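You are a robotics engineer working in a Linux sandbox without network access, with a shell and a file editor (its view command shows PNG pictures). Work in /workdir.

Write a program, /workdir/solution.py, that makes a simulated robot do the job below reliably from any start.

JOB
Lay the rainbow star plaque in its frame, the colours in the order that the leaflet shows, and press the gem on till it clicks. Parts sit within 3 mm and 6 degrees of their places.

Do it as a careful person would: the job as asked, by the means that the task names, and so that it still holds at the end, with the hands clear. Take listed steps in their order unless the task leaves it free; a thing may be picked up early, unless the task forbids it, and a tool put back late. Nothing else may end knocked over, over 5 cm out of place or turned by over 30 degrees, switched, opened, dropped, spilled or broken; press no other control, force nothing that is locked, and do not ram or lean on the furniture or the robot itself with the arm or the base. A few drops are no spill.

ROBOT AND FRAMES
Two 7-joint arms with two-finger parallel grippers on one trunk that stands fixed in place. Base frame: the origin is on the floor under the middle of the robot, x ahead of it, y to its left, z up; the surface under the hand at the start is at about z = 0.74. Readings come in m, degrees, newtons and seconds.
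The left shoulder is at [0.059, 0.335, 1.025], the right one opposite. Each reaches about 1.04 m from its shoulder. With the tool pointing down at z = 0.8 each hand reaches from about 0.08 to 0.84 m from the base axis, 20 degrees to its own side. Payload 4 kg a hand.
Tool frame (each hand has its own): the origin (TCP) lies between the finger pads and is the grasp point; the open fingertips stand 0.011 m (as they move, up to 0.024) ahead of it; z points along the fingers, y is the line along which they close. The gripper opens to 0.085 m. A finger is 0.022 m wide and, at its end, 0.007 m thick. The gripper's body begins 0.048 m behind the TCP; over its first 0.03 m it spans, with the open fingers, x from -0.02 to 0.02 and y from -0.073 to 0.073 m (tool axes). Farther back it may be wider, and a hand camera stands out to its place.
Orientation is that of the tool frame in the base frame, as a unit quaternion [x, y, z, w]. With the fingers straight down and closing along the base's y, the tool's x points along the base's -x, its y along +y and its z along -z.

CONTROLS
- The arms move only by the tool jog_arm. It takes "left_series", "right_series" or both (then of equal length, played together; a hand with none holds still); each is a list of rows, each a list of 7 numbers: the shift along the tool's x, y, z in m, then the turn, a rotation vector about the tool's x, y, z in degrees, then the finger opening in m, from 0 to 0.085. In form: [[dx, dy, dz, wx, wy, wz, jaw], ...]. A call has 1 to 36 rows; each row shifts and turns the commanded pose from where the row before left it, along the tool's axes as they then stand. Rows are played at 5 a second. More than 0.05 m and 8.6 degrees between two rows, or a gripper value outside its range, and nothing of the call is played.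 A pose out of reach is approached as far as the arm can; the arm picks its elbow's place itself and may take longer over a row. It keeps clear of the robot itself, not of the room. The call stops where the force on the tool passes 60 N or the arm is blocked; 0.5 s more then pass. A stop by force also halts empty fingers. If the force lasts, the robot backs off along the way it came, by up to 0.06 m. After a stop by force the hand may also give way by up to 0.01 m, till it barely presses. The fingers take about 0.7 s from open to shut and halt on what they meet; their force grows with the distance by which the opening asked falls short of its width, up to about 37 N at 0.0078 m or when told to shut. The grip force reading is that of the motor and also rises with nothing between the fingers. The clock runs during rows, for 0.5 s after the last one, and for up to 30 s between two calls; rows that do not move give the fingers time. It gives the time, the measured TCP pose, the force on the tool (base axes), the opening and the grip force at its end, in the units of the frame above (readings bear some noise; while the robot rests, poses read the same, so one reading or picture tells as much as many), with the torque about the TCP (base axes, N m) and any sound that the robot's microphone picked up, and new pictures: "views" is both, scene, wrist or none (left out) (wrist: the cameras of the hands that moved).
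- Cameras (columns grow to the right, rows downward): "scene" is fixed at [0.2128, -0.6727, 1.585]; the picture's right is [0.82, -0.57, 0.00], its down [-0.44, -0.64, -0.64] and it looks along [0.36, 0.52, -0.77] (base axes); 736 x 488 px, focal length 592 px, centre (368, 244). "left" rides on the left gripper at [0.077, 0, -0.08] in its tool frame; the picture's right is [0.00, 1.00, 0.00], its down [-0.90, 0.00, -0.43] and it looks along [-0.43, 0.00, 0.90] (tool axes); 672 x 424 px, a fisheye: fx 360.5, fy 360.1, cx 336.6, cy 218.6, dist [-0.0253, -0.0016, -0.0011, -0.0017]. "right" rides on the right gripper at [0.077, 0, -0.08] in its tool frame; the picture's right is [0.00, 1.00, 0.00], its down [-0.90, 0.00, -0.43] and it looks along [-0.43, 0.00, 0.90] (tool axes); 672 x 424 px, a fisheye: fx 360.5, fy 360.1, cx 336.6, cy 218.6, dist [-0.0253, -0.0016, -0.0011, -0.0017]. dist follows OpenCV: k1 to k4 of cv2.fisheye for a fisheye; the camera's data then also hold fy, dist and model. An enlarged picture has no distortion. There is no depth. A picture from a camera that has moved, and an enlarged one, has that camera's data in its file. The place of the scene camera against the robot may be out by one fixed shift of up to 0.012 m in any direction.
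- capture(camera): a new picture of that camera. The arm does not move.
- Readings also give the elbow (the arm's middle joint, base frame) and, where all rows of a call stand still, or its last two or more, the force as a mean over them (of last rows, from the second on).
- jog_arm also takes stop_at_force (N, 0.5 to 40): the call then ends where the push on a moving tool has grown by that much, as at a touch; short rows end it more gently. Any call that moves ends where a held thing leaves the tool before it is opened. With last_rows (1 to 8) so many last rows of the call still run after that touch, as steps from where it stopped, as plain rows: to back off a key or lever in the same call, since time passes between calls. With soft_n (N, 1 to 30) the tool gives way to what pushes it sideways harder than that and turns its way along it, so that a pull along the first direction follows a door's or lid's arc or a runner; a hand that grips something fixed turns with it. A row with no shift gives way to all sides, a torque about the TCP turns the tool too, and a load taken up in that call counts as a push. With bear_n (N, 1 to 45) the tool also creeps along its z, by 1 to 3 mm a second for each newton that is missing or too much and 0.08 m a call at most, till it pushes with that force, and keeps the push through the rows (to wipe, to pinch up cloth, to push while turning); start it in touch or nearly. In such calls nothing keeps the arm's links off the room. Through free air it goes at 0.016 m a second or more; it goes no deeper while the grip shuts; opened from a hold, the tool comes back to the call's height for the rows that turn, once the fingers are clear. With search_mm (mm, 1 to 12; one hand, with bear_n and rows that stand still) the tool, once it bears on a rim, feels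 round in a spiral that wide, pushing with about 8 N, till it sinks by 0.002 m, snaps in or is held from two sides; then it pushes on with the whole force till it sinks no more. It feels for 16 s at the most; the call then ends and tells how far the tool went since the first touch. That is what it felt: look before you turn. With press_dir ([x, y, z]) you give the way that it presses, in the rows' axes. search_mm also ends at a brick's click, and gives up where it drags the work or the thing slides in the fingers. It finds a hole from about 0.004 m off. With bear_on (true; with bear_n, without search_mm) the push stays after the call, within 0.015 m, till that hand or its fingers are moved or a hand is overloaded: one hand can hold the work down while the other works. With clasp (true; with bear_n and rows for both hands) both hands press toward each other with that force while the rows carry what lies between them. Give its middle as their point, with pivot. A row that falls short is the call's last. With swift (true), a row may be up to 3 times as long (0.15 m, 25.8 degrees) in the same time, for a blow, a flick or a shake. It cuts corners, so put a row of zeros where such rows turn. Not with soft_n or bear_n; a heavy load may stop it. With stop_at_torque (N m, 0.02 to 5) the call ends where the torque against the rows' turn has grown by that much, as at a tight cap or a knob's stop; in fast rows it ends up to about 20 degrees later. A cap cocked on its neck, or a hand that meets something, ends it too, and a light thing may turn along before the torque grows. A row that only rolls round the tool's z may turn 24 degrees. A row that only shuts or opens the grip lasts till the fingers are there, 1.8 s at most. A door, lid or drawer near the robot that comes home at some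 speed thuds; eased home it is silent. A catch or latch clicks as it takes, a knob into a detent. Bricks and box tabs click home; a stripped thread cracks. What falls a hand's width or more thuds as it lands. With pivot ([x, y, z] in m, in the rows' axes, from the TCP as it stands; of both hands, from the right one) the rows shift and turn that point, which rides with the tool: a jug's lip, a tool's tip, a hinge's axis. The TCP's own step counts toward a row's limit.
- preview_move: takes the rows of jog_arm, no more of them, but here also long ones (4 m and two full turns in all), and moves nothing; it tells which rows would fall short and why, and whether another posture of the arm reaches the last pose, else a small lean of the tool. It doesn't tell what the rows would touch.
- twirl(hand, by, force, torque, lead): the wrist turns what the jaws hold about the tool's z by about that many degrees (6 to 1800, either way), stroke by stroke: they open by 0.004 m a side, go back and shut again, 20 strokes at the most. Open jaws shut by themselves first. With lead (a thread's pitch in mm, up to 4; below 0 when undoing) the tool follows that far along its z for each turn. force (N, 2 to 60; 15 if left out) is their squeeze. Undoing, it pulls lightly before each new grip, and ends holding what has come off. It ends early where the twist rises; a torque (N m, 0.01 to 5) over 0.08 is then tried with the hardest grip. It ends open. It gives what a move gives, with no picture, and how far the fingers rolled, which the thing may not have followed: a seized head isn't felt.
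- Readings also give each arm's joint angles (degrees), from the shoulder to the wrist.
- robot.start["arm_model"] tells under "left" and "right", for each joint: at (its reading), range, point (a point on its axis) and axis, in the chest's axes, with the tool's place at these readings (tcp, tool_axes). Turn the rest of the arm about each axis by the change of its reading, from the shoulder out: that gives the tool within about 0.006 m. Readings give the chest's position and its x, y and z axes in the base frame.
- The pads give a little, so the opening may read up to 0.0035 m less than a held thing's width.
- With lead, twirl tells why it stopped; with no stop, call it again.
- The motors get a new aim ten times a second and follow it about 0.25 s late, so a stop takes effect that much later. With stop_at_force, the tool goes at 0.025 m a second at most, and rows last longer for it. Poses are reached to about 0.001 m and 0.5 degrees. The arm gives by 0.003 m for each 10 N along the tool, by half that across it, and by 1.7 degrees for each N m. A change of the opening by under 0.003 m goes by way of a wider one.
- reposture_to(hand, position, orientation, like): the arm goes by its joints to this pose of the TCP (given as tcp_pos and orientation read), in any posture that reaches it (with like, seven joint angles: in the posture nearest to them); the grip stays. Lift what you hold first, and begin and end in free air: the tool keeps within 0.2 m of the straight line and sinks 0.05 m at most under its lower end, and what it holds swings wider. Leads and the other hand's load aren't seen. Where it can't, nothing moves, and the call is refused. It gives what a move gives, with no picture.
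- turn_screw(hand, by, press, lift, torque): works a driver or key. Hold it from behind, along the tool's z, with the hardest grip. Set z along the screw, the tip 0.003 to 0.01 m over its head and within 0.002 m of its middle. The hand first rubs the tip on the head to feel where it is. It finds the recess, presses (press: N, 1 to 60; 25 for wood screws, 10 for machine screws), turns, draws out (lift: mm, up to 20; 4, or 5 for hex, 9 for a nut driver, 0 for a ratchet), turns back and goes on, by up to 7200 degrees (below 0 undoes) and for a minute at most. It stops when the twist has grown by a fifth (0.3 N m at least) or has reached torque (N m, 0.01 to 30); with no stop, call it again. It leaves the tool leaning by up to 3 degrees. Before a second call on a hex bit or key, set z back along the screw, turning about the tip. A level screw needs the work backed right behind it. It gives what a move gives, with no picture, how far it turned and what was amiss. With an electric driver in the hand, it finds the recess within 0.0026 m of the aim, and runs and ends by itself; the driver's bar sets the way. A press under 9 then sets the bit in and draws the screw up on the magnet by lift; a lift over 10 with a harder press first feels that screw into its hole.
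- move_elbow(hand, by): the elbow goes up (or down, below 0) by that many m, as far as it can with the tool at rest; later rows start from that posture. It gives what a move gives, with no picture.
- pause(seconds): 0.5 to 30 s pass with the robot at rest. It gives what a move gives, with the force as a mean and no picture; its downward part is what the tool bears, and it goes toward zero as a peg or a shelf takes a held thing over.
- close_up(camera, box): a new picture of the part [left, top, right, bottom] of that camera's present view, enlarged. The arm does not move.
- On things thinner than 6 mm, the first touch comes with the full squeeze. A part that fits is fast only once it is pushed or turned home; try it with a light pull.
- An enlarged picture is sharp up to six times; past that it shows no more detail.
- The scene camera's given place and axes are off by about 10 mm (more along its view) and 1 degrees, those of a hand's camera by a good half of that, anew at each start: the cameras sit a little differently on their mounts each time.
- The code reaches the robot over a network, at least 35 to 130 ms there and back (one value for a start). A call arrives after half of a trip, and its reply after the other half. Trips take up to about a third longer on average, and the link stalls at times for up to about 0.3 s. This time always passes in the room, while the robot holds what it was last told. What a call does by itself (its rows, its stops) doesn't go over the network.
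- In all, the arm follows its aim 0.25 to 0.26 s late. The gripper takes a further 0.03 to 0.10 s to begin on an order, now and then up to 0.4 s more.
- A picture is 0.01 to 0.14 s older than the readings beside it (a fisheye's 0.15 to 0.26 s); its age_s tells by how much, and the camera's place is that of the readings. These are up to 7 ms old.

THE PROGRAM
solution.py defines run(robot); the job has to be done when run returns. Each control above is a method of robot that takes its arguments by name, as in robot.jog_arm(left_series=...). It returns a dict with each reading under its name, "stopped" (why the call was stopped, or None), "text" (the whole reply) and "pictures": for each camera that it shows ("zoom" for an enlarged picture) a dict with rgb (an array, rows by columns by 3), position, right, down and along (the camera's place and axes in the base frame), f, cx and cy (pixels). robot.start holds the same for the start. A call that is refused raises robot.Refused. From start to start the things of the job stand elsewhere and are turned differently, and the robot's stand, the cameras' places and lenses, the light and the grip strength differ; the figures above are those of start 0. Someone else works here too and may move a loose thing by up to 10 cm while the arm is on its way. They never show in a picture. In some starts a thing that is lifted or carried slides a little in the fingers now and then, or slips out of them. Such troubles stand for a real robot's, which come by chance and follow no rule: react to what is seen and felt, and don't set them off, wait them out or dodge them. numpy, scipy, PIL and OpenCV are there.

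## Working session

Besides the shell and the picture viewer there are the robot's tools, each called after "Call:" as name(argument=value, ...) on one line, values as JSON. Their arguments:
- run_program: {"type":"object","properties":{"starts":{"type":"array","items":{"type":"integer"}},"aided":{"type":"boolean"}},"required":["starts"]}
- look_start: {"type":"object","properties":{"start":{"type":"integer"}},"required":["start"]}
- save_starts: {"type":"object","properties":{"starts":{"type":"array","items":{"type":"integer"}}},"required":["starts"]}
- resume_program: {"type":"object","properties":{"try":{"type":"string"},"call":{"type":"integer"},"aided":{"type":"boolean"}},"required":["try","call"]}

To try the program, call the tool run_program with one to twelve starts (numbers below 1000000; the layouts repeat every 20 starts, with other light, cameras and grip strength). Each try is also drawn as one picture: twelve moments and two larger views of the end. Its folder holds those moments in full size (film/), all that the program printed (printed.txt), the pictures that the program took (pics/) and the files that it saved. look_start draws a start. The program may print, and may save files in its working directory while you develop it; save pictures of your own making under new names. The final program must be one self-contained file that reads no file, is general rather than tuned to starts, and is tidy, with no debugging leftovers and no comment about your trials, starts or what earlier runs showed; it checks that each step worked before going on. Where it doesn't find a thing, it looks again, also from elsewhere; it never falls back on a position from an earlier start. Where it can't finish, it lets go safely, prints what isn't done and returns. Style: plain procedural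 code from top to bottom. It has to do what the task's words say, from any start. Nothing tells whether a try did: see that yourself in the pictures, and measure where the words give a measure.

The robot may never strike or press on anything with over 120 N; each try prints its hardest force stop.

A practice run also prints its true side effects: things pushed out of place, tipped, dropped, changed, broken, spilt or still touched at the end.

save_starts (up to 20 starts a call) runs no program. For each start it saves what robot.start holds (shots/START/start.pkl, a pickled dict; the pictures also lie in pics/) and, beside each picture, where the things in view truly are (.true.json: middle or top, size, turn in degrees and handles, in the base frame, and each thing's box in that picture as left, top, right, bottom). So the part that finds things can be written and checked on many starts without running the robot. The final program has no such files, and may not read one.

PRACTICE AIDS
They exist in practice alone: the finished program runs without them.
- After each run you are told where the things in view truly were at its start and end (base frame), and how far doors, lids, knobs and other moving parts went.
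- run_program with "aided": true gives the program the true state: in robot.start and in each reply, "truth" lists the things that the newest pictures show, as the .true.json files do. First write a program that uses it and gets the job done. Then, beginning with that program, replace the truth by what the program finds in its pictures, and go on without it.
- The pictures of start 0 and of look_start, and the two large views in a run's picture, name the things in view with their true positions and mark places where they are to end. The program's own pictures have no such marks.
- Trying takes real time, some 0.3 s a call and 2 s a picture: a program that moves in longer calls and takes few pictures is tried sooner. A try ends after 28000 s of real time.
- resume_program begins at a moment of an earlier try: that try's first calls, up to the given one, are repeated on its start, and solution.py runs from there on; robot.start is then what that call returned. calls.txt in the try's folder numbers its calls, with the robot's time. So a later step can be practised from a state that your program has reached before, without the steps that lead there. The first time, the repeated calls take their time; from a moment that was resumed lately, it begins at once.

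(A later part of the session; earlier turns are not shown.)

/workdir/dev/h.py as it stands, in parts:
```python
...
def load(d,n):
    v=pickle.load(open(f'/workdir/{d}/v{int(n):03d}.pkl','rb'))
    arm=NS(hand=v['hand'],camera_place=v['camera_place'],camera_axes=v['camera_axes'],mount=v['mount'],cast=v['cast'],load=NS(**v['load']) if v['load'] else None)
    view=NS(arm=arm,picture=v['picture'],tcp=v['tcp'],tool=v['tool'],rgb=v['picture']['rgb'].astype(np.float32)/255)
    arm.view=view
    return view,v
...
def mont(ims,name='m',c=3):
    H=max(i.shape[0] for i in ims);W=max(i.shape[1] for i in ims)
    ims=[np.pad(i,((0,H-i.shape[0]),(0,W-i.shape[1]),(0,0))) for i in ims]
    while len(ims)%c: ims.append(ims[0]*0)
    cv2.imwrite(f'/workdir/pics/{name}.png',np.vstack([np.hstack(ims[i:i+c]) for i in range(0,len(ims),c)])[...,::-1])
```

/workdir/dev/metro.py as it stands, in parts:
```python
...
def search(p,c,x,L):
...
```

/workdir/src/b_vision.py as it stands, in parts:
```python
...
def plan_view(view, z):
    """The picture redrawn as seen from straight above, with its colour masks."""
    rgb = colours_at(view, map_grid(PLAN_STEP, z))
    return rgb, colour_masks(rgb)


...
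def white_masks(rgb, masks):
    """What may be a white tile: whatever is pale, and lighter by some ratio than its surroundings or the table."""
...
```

```bash
cd /workdir && python3 dev/sumlog.py runs/013_*
```

```text
runs/013_start13 [651 2555]   wh (0.3,-0.1,0°,1.0) 
 !![38] PROVOKED white; T1 STRAY white [0.513 0.002 0.759] -79 68 0.25 TRUE low [0.402, -0.033, 0.746] yaw 4.0 tilt 0 wh (-0.0,0.3,0°,1.0) 
 !![66] PROVOKED white; T3 STRAY white [ 0.6 -0.075 0.755] -8 66 0.42 TRUE low [0.668, -0.006, 0.756] yaw 69.0 tilt 180 STRAY white [0.579 0.091 0.757] 18 72 0.36 TRUE low [0.658, 0.054, 0.756] yaw -51.0 tilt 0 STRAY white [0.72 0.03 0.781] -89 50 0.29 TRUE low [0.668, -0.006, 0.756] yaw 69.0 tilt 180 wh (-0.5,-0.0,0°,1.0) 
 !![101] PROVOKED white; T1 STRAY white [ 0.602 -0.074 0.761] 51 65 0.22 TRUE low [0.621, -0.047, 0.756] yaw 9.0 tilt 0 LOAD [-3.353 0.626 -5.954 0.168 10.323 -0.524] 0.77 
 !![115] this grip no longer suits the slot; aside(t12 r0 s1) T3 STRAY white [0.6 0.105 0.761] 22 70 0.27 TRUE low [0.657, 0.051, 0.756] yaw -50.0 tilt 0 STRAY white [ 0.532 -0.058 0.773] -46 82 0.22 TRUE low [0.621, -0.047, 0.756] yaw 9.0 tilt 0 STRAY white [ 0.504 -0.02 0.749] -13 5 0.16 TRUE low [0.45, -0.02, 0.746] yaw -42.0 tilt 0 wh (0.1,-0.2,0°,1.0) 
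 !![156] PROVOKED white; T1 STRAY white [0.544 0.066 0.759] 63 63 0.2 TRUE low [0.564, -0.028, 0.756] yaw -50.0 tilt 0 wh (-0.3,0.1,0°,1.0) wh (0.2,0.6,0°,1.0) 
 !![195] PROVOKED red; T2 STRAY white [ 0.597 -0.073 0.77 ] -46 57 0.25 TRUE low [0.619, -0.046, 0.756] yaw 11.0 tilt 0 STRAY white [0.581 0.069 0.762] 35 52 0.26 TRUE low [0.595, 0.072, 0.756] yaw -169.0 tilt 0 wh-150(-1.0,1.6,0°,1.0) T3 STRAY white [ 0.59 -0.074 0.777] -30 67 0.3 TRUE low [0.619, -0.046, 0.756] yaw 11.0 tilt 0 STRAY white [ 0.565 -0.028 0.757] -50 2 0.69 TRUE low [0.564, -0.027, 0.756] yaw -49.0 tilt 0 lift(w0.034 t0 r-2 c0.95) aside(t0 r0 s1) T2 STRAY white [0.746 0.012 0.779] 40 49 0.29 TRUE low [0.664, -0.007, 0.756] yaw 71.0 tilt 180 STRAY white [ 0.599 -0.053 0.757] 45 69 0.3 TRUE low [0.619, -0.046, 0.756] yaw 11.0 tilt 0 STRAY white [ 0.451 -0.04 0.746] -43 1 0.83 TRUE low [0.45, -0.039, 0.746] yaw -43.0 tilt 0 lift(w0.034 t0 r-1 c0.14) aside(t0 r0 s0) wh (-0.2,0.6,0°,1.0) re (1.5,0.3,-0°,0.98) or (1.6,0.1,0°,0.99) 
 !![292] PROVOKED yellow; T2 STRAY white [0.526 0.022 0.759] 32 56 0.2 TRUE low [0.55, 0.032, 0.756] yaw -109.0 tilt 180 STRAY yellow [0.638 0.006 0.781] 30 1 0.78 TRUE tall [0.638, 0.006, 0.781] yaw 30.0 tilt 0 lift(w0.034 t0 r1 c0.21) aside(t0 r0 s0) T3 STRAY white [0.717 0.007 0.783] -78 73 0.28 TRUE low [0.664, -0.008, 0.756] yaw 71.0 tilt 180 STRAY white [ 0.512 -0.012 0.75 ] 32 4 0.2 TRUE low [0.562, -0.028, 0.756] yaw -49.0 tilt 0 STRAY white [0.598 0.078 0.759] 28 46 0.3 TRUE low [0.595, 0.071, 0.756] yaw -169.0 tilt 0 wh30(0.3,1.4,2°,0.69) ye (0.7,0.1,-0°,0.98) 
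 !![343] PROVOKED green; T3 STRAY white [0.724 0.01 0.776] -25 46 0.25 TRUE low [0.664, -0.008, 0.756] yaw 71.0 tilt 180 STRAY white [0.534 0.039 0.76 ] -43 54 0.23 TRUE low [0.55, 0.032, 0.756] yaw -109.0 tilt 180 STRAY green [0.615 0.044 0.768] 10 16 0.8 TRUE tall [0.615, 0.044, 0.768] yaw 10.0 tilt 15 lift(w0.034 t0 r-7 c0.57) aside(t-12 r0 s2) T3 STRAY white [0.719 0.007 0.797] -84 48 0.28 TRUE low [0.664, -0.008, 0.756] yaw 71.0 tilt 180 STRAY white [ 0.51 -0.012 0.749] 26 6 0.18 TRUE low [0.561, -0.028, 0.756] yaw -49.0 tilt 0 STRAY white [0.591 0.076 0.756] 26 62 0.47 TRUE low [0.594, 0.071, 0.756] yaw -169.0 tilt 0 
 !![378] the fingers can't get at the stray white part; T3 STRAY white [ 0.588 -0.075 0.769] -46 66 0.34 TRUE low [0.619, -0.047, 0.756] yaw 11.0 tilt 0 STRAY white [0.584 0.068 0.758] 36 45 0.29 TRUE low [0.594, 0.071, 0.756] yaw -169.0 tilt 0 STRAY white [ 0.51 -0.013 0.748] 23 3 0.22 TRUE low [0.561, -0.028, 0.756] yaw -49.0 tilt 0 wh30(0.3,1.3,2°,0.74) gr (0.8,0.6,-2°,0.61) aside(t-24 r0 s0) bl (1.5,0.5,0°,0.99) pu (1.1,0.9,0°,0.97) T2 STRAY white [ 0.598 -0.074 0.76 ] 46 68 0.26 TRUE low [0.619, -0.048, 0.756] yaw 11.0 tilt 0 STRAY white [0.584 0.068 0.761] 30 68 0.3 TRUE low [0.596, 0.07, 0.756] yaw -169.0 tilt 0 
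 !![457] PROVOKED pink; T4 STRAY white [ 0.596 -0.074 0.76 ] 49 68 0.3 TRUE low [0.619, -0.048, 0.756] yaw 11.0 tilt 0 STRAY white [0.585 0.066 0.76 ] 27 40 0.32 TRUE low [0.596, 0.07, 0.756] yaw -169.0 tilt 0 STRAY white [0.719 0.021 0.772] -71 43 0.25 TRUE low [0.665, -0.009, 0.756] yaw 71.0 tilt 180 STRAY pink [ 0.656 -0.01 0.776] -85 42 0.7 TRUE cent [0.655, -0.01, 0.776] yaw -68.0 tilt 36 lift(w0.025 t-6 r-1 c0.55) aside(t-48 r0 s1) T3 STRAY white [ 0.595 -0.077 0.771] -47 64 0.35 TRUE low [0.619, -0.048, 0.756] yaw 11.0 tilt 0 
 !![496] the left hand didn't get there: out of reach; 
 !![498] the left hand didn't get there: out of reach; T2 STRAY white [ 0.594 -0.078 0.771] -54 63 0.26 TRUE low [0.619, -0.048, 0.756] yaw 11.0 tilt 0 
 !![510] the left hand didn't get there: out of reach; 
 !![512] the left hand didn't get there: out of reach; T3 STRAY white [ 0.595 -0.077 0.771] -50 66 0.31 TRUE low [0.619, -0.048, 0.756] yaw 11.0 tilt 0 
 !![524] the left hand didn't get there: out of reach; 
 !![526] the left hand didn't get there: out of reach; T2 STRAY white [ 0.595 -0.072 0.77 ] -47 53 0.36 TRUE low [0.619, -0.048, 0.756] yaw 11.0 tilt 0 
 !![538] the left hand didn't get there: out of reach; T3 STRAY white [ 0.593 -0.077 0.761] -13 69 0.36 TRUE low [0.619, -0.048, 0.756] yaw 11.0 tilt 0 
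 !![550] the left hand didn't get there: out of reach; T3 STRAY white [ 0.595 -0.075 0.77 ] -36 52 0.31 TRUE low [0.619, -0.048, 0.756] yaw 11.0 tilt 0 STRAY white [0.581 0.065 0.757] 25 59 0.56 TRUE low [0.596, 0.07, 0.756] yaw -169.0 tilt 0 
 !![561] the fingers can't get at the stray white part; T2 STRAY white [ 0.597 -0.076 0.761] 46 67 0.23 TRUE low [0.619, -0.048, 0.756] yaw 11.0 tilt 0 STRAY white [0.583 0.069 0.759] 37 59 0.45 TRUE low [0.596, 0.07, 0.756] yaw -169.0 tilt 0 
 !![573] the left hand didn't get there: out of reach; 
 !![575] the left hand didn't get there: out of reach; T2 STRAY white [ 0.598 -0.076 0.76 ] 52 65 0.24 TRUE low [0.619, -0.048, 0.756] yaw 11.0 tilt 0 STRAY white [0.587 0.067 0.761] -11 65 0.47 TRUE low [0.596, 0.07, 0.756] yaw -169.0 tilt 0 
 !![586] the fingers can't get at the stray white part; T3 STRAY white [ 0.596 -0.076 0.757] -83 71 0.34 TRUE low [0.619, -0.048, 0.756] yaw 11.0 tilt 0 STRAY white [0.585 0.067 0.762] 25 45 0.33 TRUE low [0.596, 0.07, 0.756] yaw -169.0 tilt 0 
 !![598] the left hand didn't get there: out of reach; 
 !![600] the left hand didn't get there: out of reach; 
 !![602] the left hand didn't get there: out of reach; 
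 !![604] the left hand didn't get there: out of reach; T2 STRAY white [ 0.598 -0.075 0.76 ] 49 66 0.33 TRUE low [0.619, -0.048, 0.756] yaw 11.0 tilt 0 STRAY white [0.579 0.07 0.759] -33 65 0.48 TRUE low [0.596, 0.07, 0.756] yaw -169.0 tilt 0 
 !![615] the fingers can't get at the stray white part; T2 STRAY white [ 0.598 -0.073 0.76 ] 45 70 0.34 TRUE low [0.619, -0.048, 0.756] yaw 11.0 tilt 0 STRAY white [0.582 0.066 0.757] 25 59 0.58 TRUE low [0.596, 0.07, 0.756] yaw -169.0 tilt 0 
 !![626] the fingers can't get at the stray white part; T3 STRAY white [ 0.597 -0.076 0.76 ] 49 67 0.25 TRUE low [0.619, -0.048, 0.756] yaw 11.0 tilt 0 STRAY white [0.582 0.068 0.759] 38 59 0.51 TRUE low [0.596, 0.07, 0.756] yaw -169.0 tilt 0 
 !![637] the fingers can't get at the stray white part; T3 STRAY white [ 0.598 -0.076 0.761] 49 64 0.29 TRUE low [0.619, -0.048, 0.756] yaw 11.0 tilt 0 STRAY white [0.583 0.069 0.76 ] 37 59 0.45 TRUE low [0.596, 0.07, 0.756] yaw -169.0 tilt 0 
 !![649] the left hand didn't get there: out of reach;
Not done: still missing from the frame are gem.
runs/013_start16 [143 504]    
 !![24] PROVOKED white; T3 STRAY white [ 0.722 -0.079 0.777] 76 55 0.24 TRUE tall [0.649, -0.249, 0.75] yaw -110.0 tilt 0 STRAY white [ 0.505 -0.088 0.759] 96 68 0.21 TRUE low [0.446, -0.156, 0.746] yaw -108.0 tilt 0 STRAY white [0.665 0.014 0.767] 10 84 0.36 TRUE tall [0.669, 0.164, 0.75] yaw 23.0 tilt 0 wh (0.3,-0.3,0°,1.0) 
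 !![55] the fingers didn't close on the part; T2 STRAY white [0.597 0.026 0.756] -7 80 0.36 TRUE low [0.659, -0.027, 0.756] yaw 120.0 tilt 0 STRAY white [ 0.537 -0.106 0.758] -71 66 0.38 TRUE cent [0.556, -0.246, 0.748] yaw 77.0 tilt 0 wh (-0.4,0.2,0°,1.0) wh (-0.4,0.3,0°,1.0) 
 !![98] PROVOKED white; T3 STRAY white [0.602 0.022 0.756] -11 77 0.4 TRUE low [0.624, -0.039, 0.767] yaw 82.0 tilt 90 STRAY white [ 0.575 -0.116 0.762] -14 63 0.37 TRUE low [0.61, -0.122, 0.756] yaw -179.0 tilt 0 STRAY white [ 0.624 -0.039 0.767] 83 90 0.77 TRUE low [0.624, -0.039, 0.767] yaw 82.0 tilt 90 lift(w0.013 t0 r0 c6.88) aside(t0 r-45 s45) 
 !![116] the right hand didn't get there: out of reach; 
 !![117] the right hand didn't get there: out of reach; 
 !![118] the right hand didn't get there: out of reach; 
 !![119] the right hand didn't get there: out of reach; 
 !![120] the right hand didn't get there: out of reach; 
 !![121] the right hand didn't get there: out of reach; 
 !![122] the right hand didn't get there: out of reach; 
 !![123] the right hand didn't get there: out of reach; 
 !![124] the right hand didn't get there: out of reach; 
 !![125] the right hand didn't get there: out of reach; 
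 !![126] the right hand didn't get there: out of reach; 
 !![127] the right hand didn't get there: out of reach; 
 !![128] the right hand didn't get there: out of reach; 
 !![129] the right hand didn't get there: out of reach; 
 !![130] the right hand didn't get there: out of reach; 
 !![131] the right hand didn't get there: out of reach; 
 !![132] the right hand didn't get there: out of reach; 
 !![133] the right hand didn't get there: out of reach; 
 !![134] the right hand didn't get there: out of reach; 
 !![135] the right hand didn't get there: out of reach; 
 !![136] the right hand didn't get there: out of reach; 
 !![137] the right hand didn't get there: out of reach; 
 !![138] the right hand didn't get there: out of reach; 
 !![139] the right hand didn't get there: out of reach; 
 !![140] the right hand didn't get there: out of reach; 
 !![141] the right hand didn't get there: out of reach; 
 !![142] the right hand didn't get there: out of reach;
Not done: still missing from the frame are white tile, white tile, white tile, red tile, orange tile, yellow tile, green tile, blue tile, purple tile, gem./workdir/dev/sumlog.py:16: DeprecationWarning: 'count' is passed as positional argument
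  elif t.startswith('stray'): out.append('STRAY '+re.sub(r'\[[^\]]*\] ','',t[6:],1))
```

```bash
cd /workdir && sed -i "s/t\[6:\],1))/t[6:],count=1))/" dev/sumlog.py; sed -n '/^\[11[3-8] /p' runs/013_start16/log.txt | grep -v "fit\|MISHAP" | cut -c1-420; echo; sed -n '/^\[49[3-8] /p' runs/013_start13/log.txt | grep -v "fit\|MISHAP" | cut -c1-420; python3 - <<'E'
import pickle
s=pickle.load(open('shots/0/start.pkl','rb'))
m=s['arm_model']['right']
for k,v in m.items(): print(k,v)
E
tail -3 runs/013_start16/calls.txt | cut -c1-300
```

```text
[113 476]   mv r [   0.624   -0.039    0.789 -277.702    0.       0.483] [-0.9  0.2  0.2] [0.2 0.3 0.2] w 0.0275 F [-0.2, 0.4, 0.5] j7 -134.0 ez 1.2343 {'stop_at_force': 3.0}  
[114 477]   mv r [   0.624   -0.039    0.789 -277.702    0.       0.483] [-0.8  0.2  0.4] [0.2 0.3 0.2] w 0.0129 F [-0.5, 0.2, -0.1] j7 -134.0 ez 1.237   
[114 477] gripped 0.0129 30.1
[115 479]   mv r [   0.624   -0.039    0.825 -277.702    0.       0.483] [-0.2 -0.7 -0.1] [0.1 0.2 0.2] w 0.0129 F [0.5, -0.8, -0.3] j7 -133.7 ez 1.2529   
[115 479] aside [   0.435   -0.036    0.772 -283.121    0.     -45.   ] 44.99999999999998
[115 479] travel right 1 0.002
[116 481]   mv r [   0.397   -0.027    0.811 -283.121    0.     -45.   ] [33.8 -1.   2. ] [1.7 6.7 0.1] w 0.0129 F [-0.6, 0.3, -0.6] j7 -174.9 ez 1.2979   right hand out of reach, approached as far as the arm can: row 10 (row 10: the arm would meet the robot's body; short by 0.019 m and 4.0 degrees)
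[117 482]   mv r [   0.419   -0.026    0.828 -283.11     0.149  -38.12 ] [  9.9  -3.2 -12.5] [-0.1  0.2 -0.1] w 0.0129 F [0.3, 0.2, -0.5] j7 -174.8 ez 1.3006   right hand out of reach, approached as far as the arm can: row 2 (row 2: the arm would meet the robot's body; short by 0.008 m and 0.0 degrees)
[118 483]   mv r [   0.418   -0.026    0.831 -283.036   -0.067  -37.985] [ 11.4  -2.5 -15. ] [ 0. -0.  0.] w 0.0129 F [0.1, 0.1, -0.1] j7 -174.8 ez 1.2989   right hand out of reach, approached as far as the arm can: row 1 (row 1: the arm would meet the robot's body; short by 0.005 m and 0.0 degrees)

[493 1844]   mv r [  0.38   -0.38    1.05  -27.982   0.      0.   ] [-1.   0.5  0. ] [ 0.2 -0.1 -0.1] w 0.0851 F [0.3, 0.1, -0.3] j7 163.8 ez 1.4427   
[493 1844] travel left 1 0.002
[494 1848]   mv l [ 0.519  0.085  0.86   3.593 12.     0.   ] [-0.8  0.9 -0.5] [ 0.1 -0.2 -0.1] w 0.0851 F [0.5, 0.4, 0.1] j7 -3.5 ez 1.3407  VIEW208 
[494 1848] travel left 1 0.002
[495 1852]   mv l [  0.569   0.054   0.86  113.593  12.      0.   ] [-0.9 -0.3  0.7] [-0.1 -0.  -0. ] w 0.0851 F [-0.1, -0.3, 0.4] j7 -115.9 ez 1.1851  VIEW209 
[495 1852] travel left 1 0.002
[496 1856]   mv l [  0.581   0.112   0.86  223.593  12.      0.   ] [ -5.3 -14.4  -0.3] [  0.2  -0.3 -32.1] w 0.0851 F [0.1, 0.1, -0.4] j7 -175.1 ez 1.0838  VIEW210 left hand out of reach, approached as far as the arm can: row 13 (row 13: joint 6, 7 at its end (1 is at the shoulder); short by 0.003 m and 7.0 degrees)
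[497 1857]   mv l [  0.576   0.097   0.859 191.533  11.648  -0.023] [ 0.2 -0.1  0.4] [-0.   0.1 -0. ] w 0.0851 F [-0.4, 0.0, 0.5] j7 -175.1 ez 1.0831   
[498 1858]   mv l [  0.576   0.097   0.9   191.533  11.648  -0.023] [ -0.8   0.4 -21.4] [-0.2 -0.1  0.1] w 0.0851 F [-0.7, 0.4, 0.7] j7 -175.4 ez 1.1022  VIEW211 left hand out of reach, approached as far as the arm can: row 3 (row 3: joint 6, 7 at its end (1 is at the shoulder); short by 0.012 m and 0.0 degrees)
at [-30.12, 23.04, -73.34, 87.74, 22.1, 85.58, 136.34]
range [[-175.0, 175.0], [-126.0, 126.0], [-175.0, 175.0], [2.0, 145.0], [-175.0, 175.0], [-117.0, 117.0], [-175.0, 175.0]]
point [[0.06, -0.33, -0.1284], [0.0573, -0.3347, 0.0], [0.1253, -0.3815, 0.1936], [0.1926, -0.4184, 0.3896], [0.3391, -0.2706, 0.3762], [0.4154, -0.1976, 0.3681], [0.4155, -0.1973, 0.2007]]
axis [[0.0, 0.0, 1.0], [0.5018, 0.865, 0.0], [-0.3386, 0.1964, -0.9202], [-0.6187, 0.6903, 0.375], [-0.7217, -0.6881, 0.0758], [-0.6901, 0.7238, -0.0001], [-0.001, -0.0008, 1.0]]
slides [False, False, False, False, False, False, False]
tcp [0.4156, -0.1972, 0.0586]
tool_axes [[-1.0, 0.0005, -0.001], [0.0005, 1.0, 0.0008], [0.001, 0.0008, -1.0]]
143 502.2 s jog_arm
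144 503.0 s jog_arm
145 503.8 s jog_arm
```

```bash
cd /workdir/dev && cat > t_sw.py <<'E'
from h import *
import re,glob
def job_of(v):
    return NS(frame=v['frame'],slots=[NS(**s) for s in v['slots']],parts=[],leaflets=v['leaflets'])
ims=[]
for d in sorted(glob.glob('/workdir/runs/013_*')):
    L=open(d+'/log.txt').read(); last=None; ns=[]
    for l in L.split('\n'):
        m=re.search(r'VIEW(\d+)',l)
        if m: last=int(m.group(1))
        if '] tidy' in l and last not in ns: ns.append(last)
    for n in ns[:14:2] if '13_start13' in d else ns[:3]:
        view,v=load(d[9:],n); job=job_of(v)
        rgb,masks=S.plan_view(view,S.RIM); W=S.white_masks(rgb,masks)
        c=((v['frame'][:2]-S.MAP_ORIGIN)/S.PLAN_STEP).astype(int); sl=np.s_[c[0]-75:c[0]+75,c[1]-75:c[1]+75]
        a=(rgb[sl].clip(0,1)*255).astype(np.uint8); b=np.dstack([W[0][sl],W[3][sl],masks['pale'][sl]]).astype(np.uint8)*255
        ims.append(cv2.resize(np.hstack([a,b]),None,fx=1.5,fy=1.5))
mont(ims[:9],c=3)
E
python3 t_sw.py
cat > /workdir/solution.py <<'E'
def run(robot):
    for rows in ([[0,0,-0.02,0,0,0,0.0]], [[0,0,-0.02,0,0,0,0.0],[0.9,0,0,0,0,0,0.0]], [[0,0,0,0,0,-170,0.0]]):
        r = robot.preview_move(right_series=rows)
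        print({k: v for k, v in r.items() if k != 'pictures'})
E
```

```text
(no output)
```

View /workdir/pics/m.png

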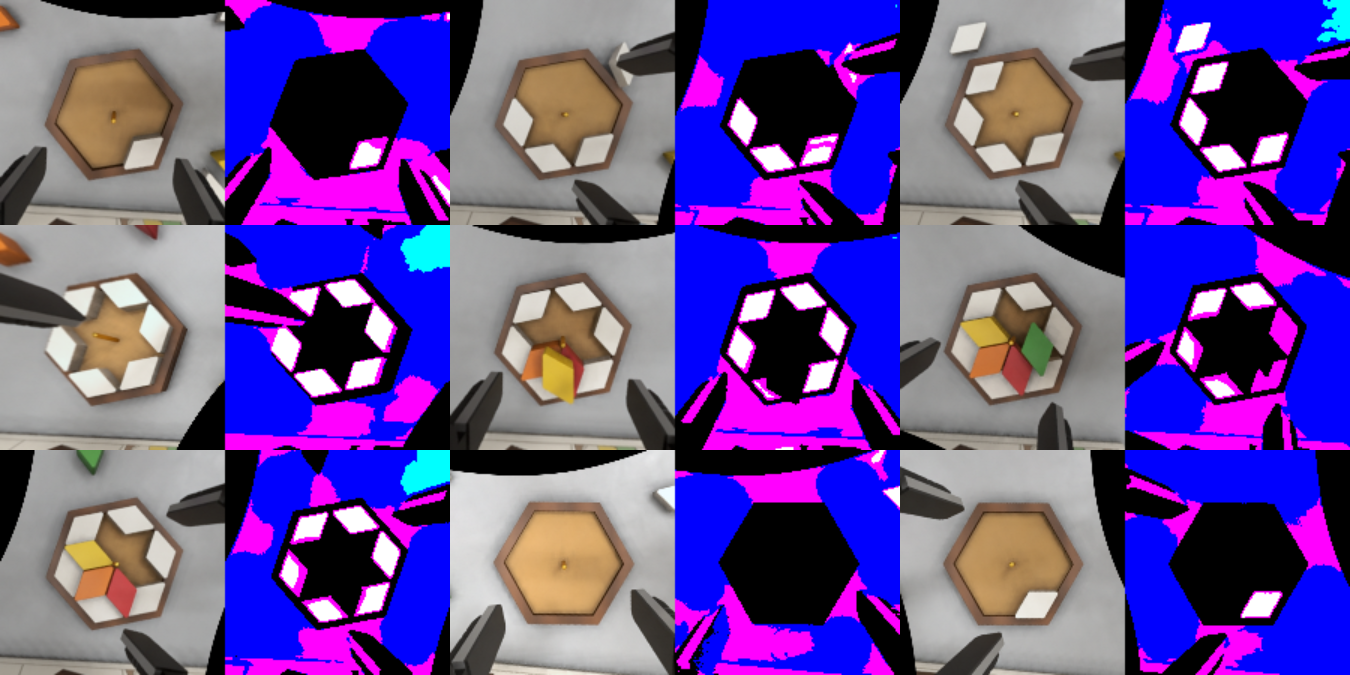

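Call:
resume_program(try="013_start16", call=2)

```text
start 16: the program ran to its end; ended at 6 s after 3 calls; force stops 0; side effects: none; picture: runs/014_start16/film.png
truly, at the start (base frame, m): plaque frame middle [0.606, -0.059, 0.759], turned -90.0 degrees; low diamond tile middle [0.514, 0.084, 0.746], turned -35.0 degrees; tall diamond tile middle [0.609, 0.253, 0.75], turned 176.0 degrees; low diamond tile middle [0.4, 0.078, 0.746], turned 100.0 degrees; tall diamond tile middle [0.732, -0.389, 0.75], turned -79.0 degrees; low diamond tile middle [0.554, 0.183, 0.746], turned -10.0 degrees; tall diamond tile middle [0.47, 0.183, 0.75], turned 64.0 degrees; low diamond tile middle [0.446, -0.156, 0.746], turned -108.0 degrees; tall diamond tile middle [0.649, -0.249, 0.75], turned -110.0 degrees; low diamond tile middle [0.48, -0.249, 0.746], turned -108.0 degrees; tall diamond tile middle [0.669, 0.164, 0.75], turned 23.0 degrees; low diamond tile middle [0.559, -0.322, 0.746], turned 92.0 degrees; tall diamond tile middle [0.336, -0.271, 0.75], turned 41.0 degrees; centre gem middle [0.556, -0.246, 0.748], turned 77.0 degrees; faceted bead middle [0.509, 0.324, 0.76], turned -90.0 degrees; large bead middle [0.559, 0.324, 0.763], turned -90.0 degrees
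truly, at the end (base frame, m): plaque frame middle [0.606, -0.059, 0.759], turned -90.0 degrees; low diamond tile middle [0.514, 0.084, 0.746], turned -35.0 degrees; tall diamond tile middle [0.609, 0.253, 0.75], turned 176.0 degrees; low diamond tile middle [0.4, 0.078, 0.746], turned 100.0 degrees; tall diamond tile middle [0.732, -0.389, 0.75], turned -79.0 degrees; low diamond tile middle [0.554, 0.183, 0.746], turned -10.0 degrees; tall diamond tile middle [0.47, 0.183, 0.75], turned 64.0 degrees; low diamond tile middle [0.446, -0.156, 0.746], turned -108.0 degrees; tall diamond tile middle [0.649, -0.249, 0.75], turned -110.0 degrees; low diamond tile middle [0.48, -0.249, 0.746], turned -108.0 degrees; tall diamond tile middle [0.669, 0.164, 0.75], turned 23.0 degrees; low diamond tile middle [0.559, -0.322, 0.746], turned 92.0 degrees; tall diamond tile middle [0.336, -0.271, 0.75], turned 41.0 degrees; centre gem middle [0.556, -0.246, 0.748], turned 77.0 degrees; round bead middle [0.509, 0.376, 0.76], turned -90.0 degrees; faceted bead middle [0.509, 0.324, 0.76], turned -90.0 degrees
{'stopped': None, 'text': 'every row is in reach', 'every row is in reach': ''}
{'stopped': None, 'text': 'every row is in reach', 'every row is in reach': ''}
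{'stopped': None, 'text': 'right hand would fall short: row 1 (row 1: joint 6, 7 at its end (1 is at the shoulder); short by 0.002 m and 78.0 degrees; another posture of the arm reaches the last pose)', 'right hand would fall short': 'row 1 (row 1: joint 6, 7 at its end (1 is at the shoulder); short by 0.002 m and 78.0 degrees; another posture of the arm reaches the last pose)'}
```

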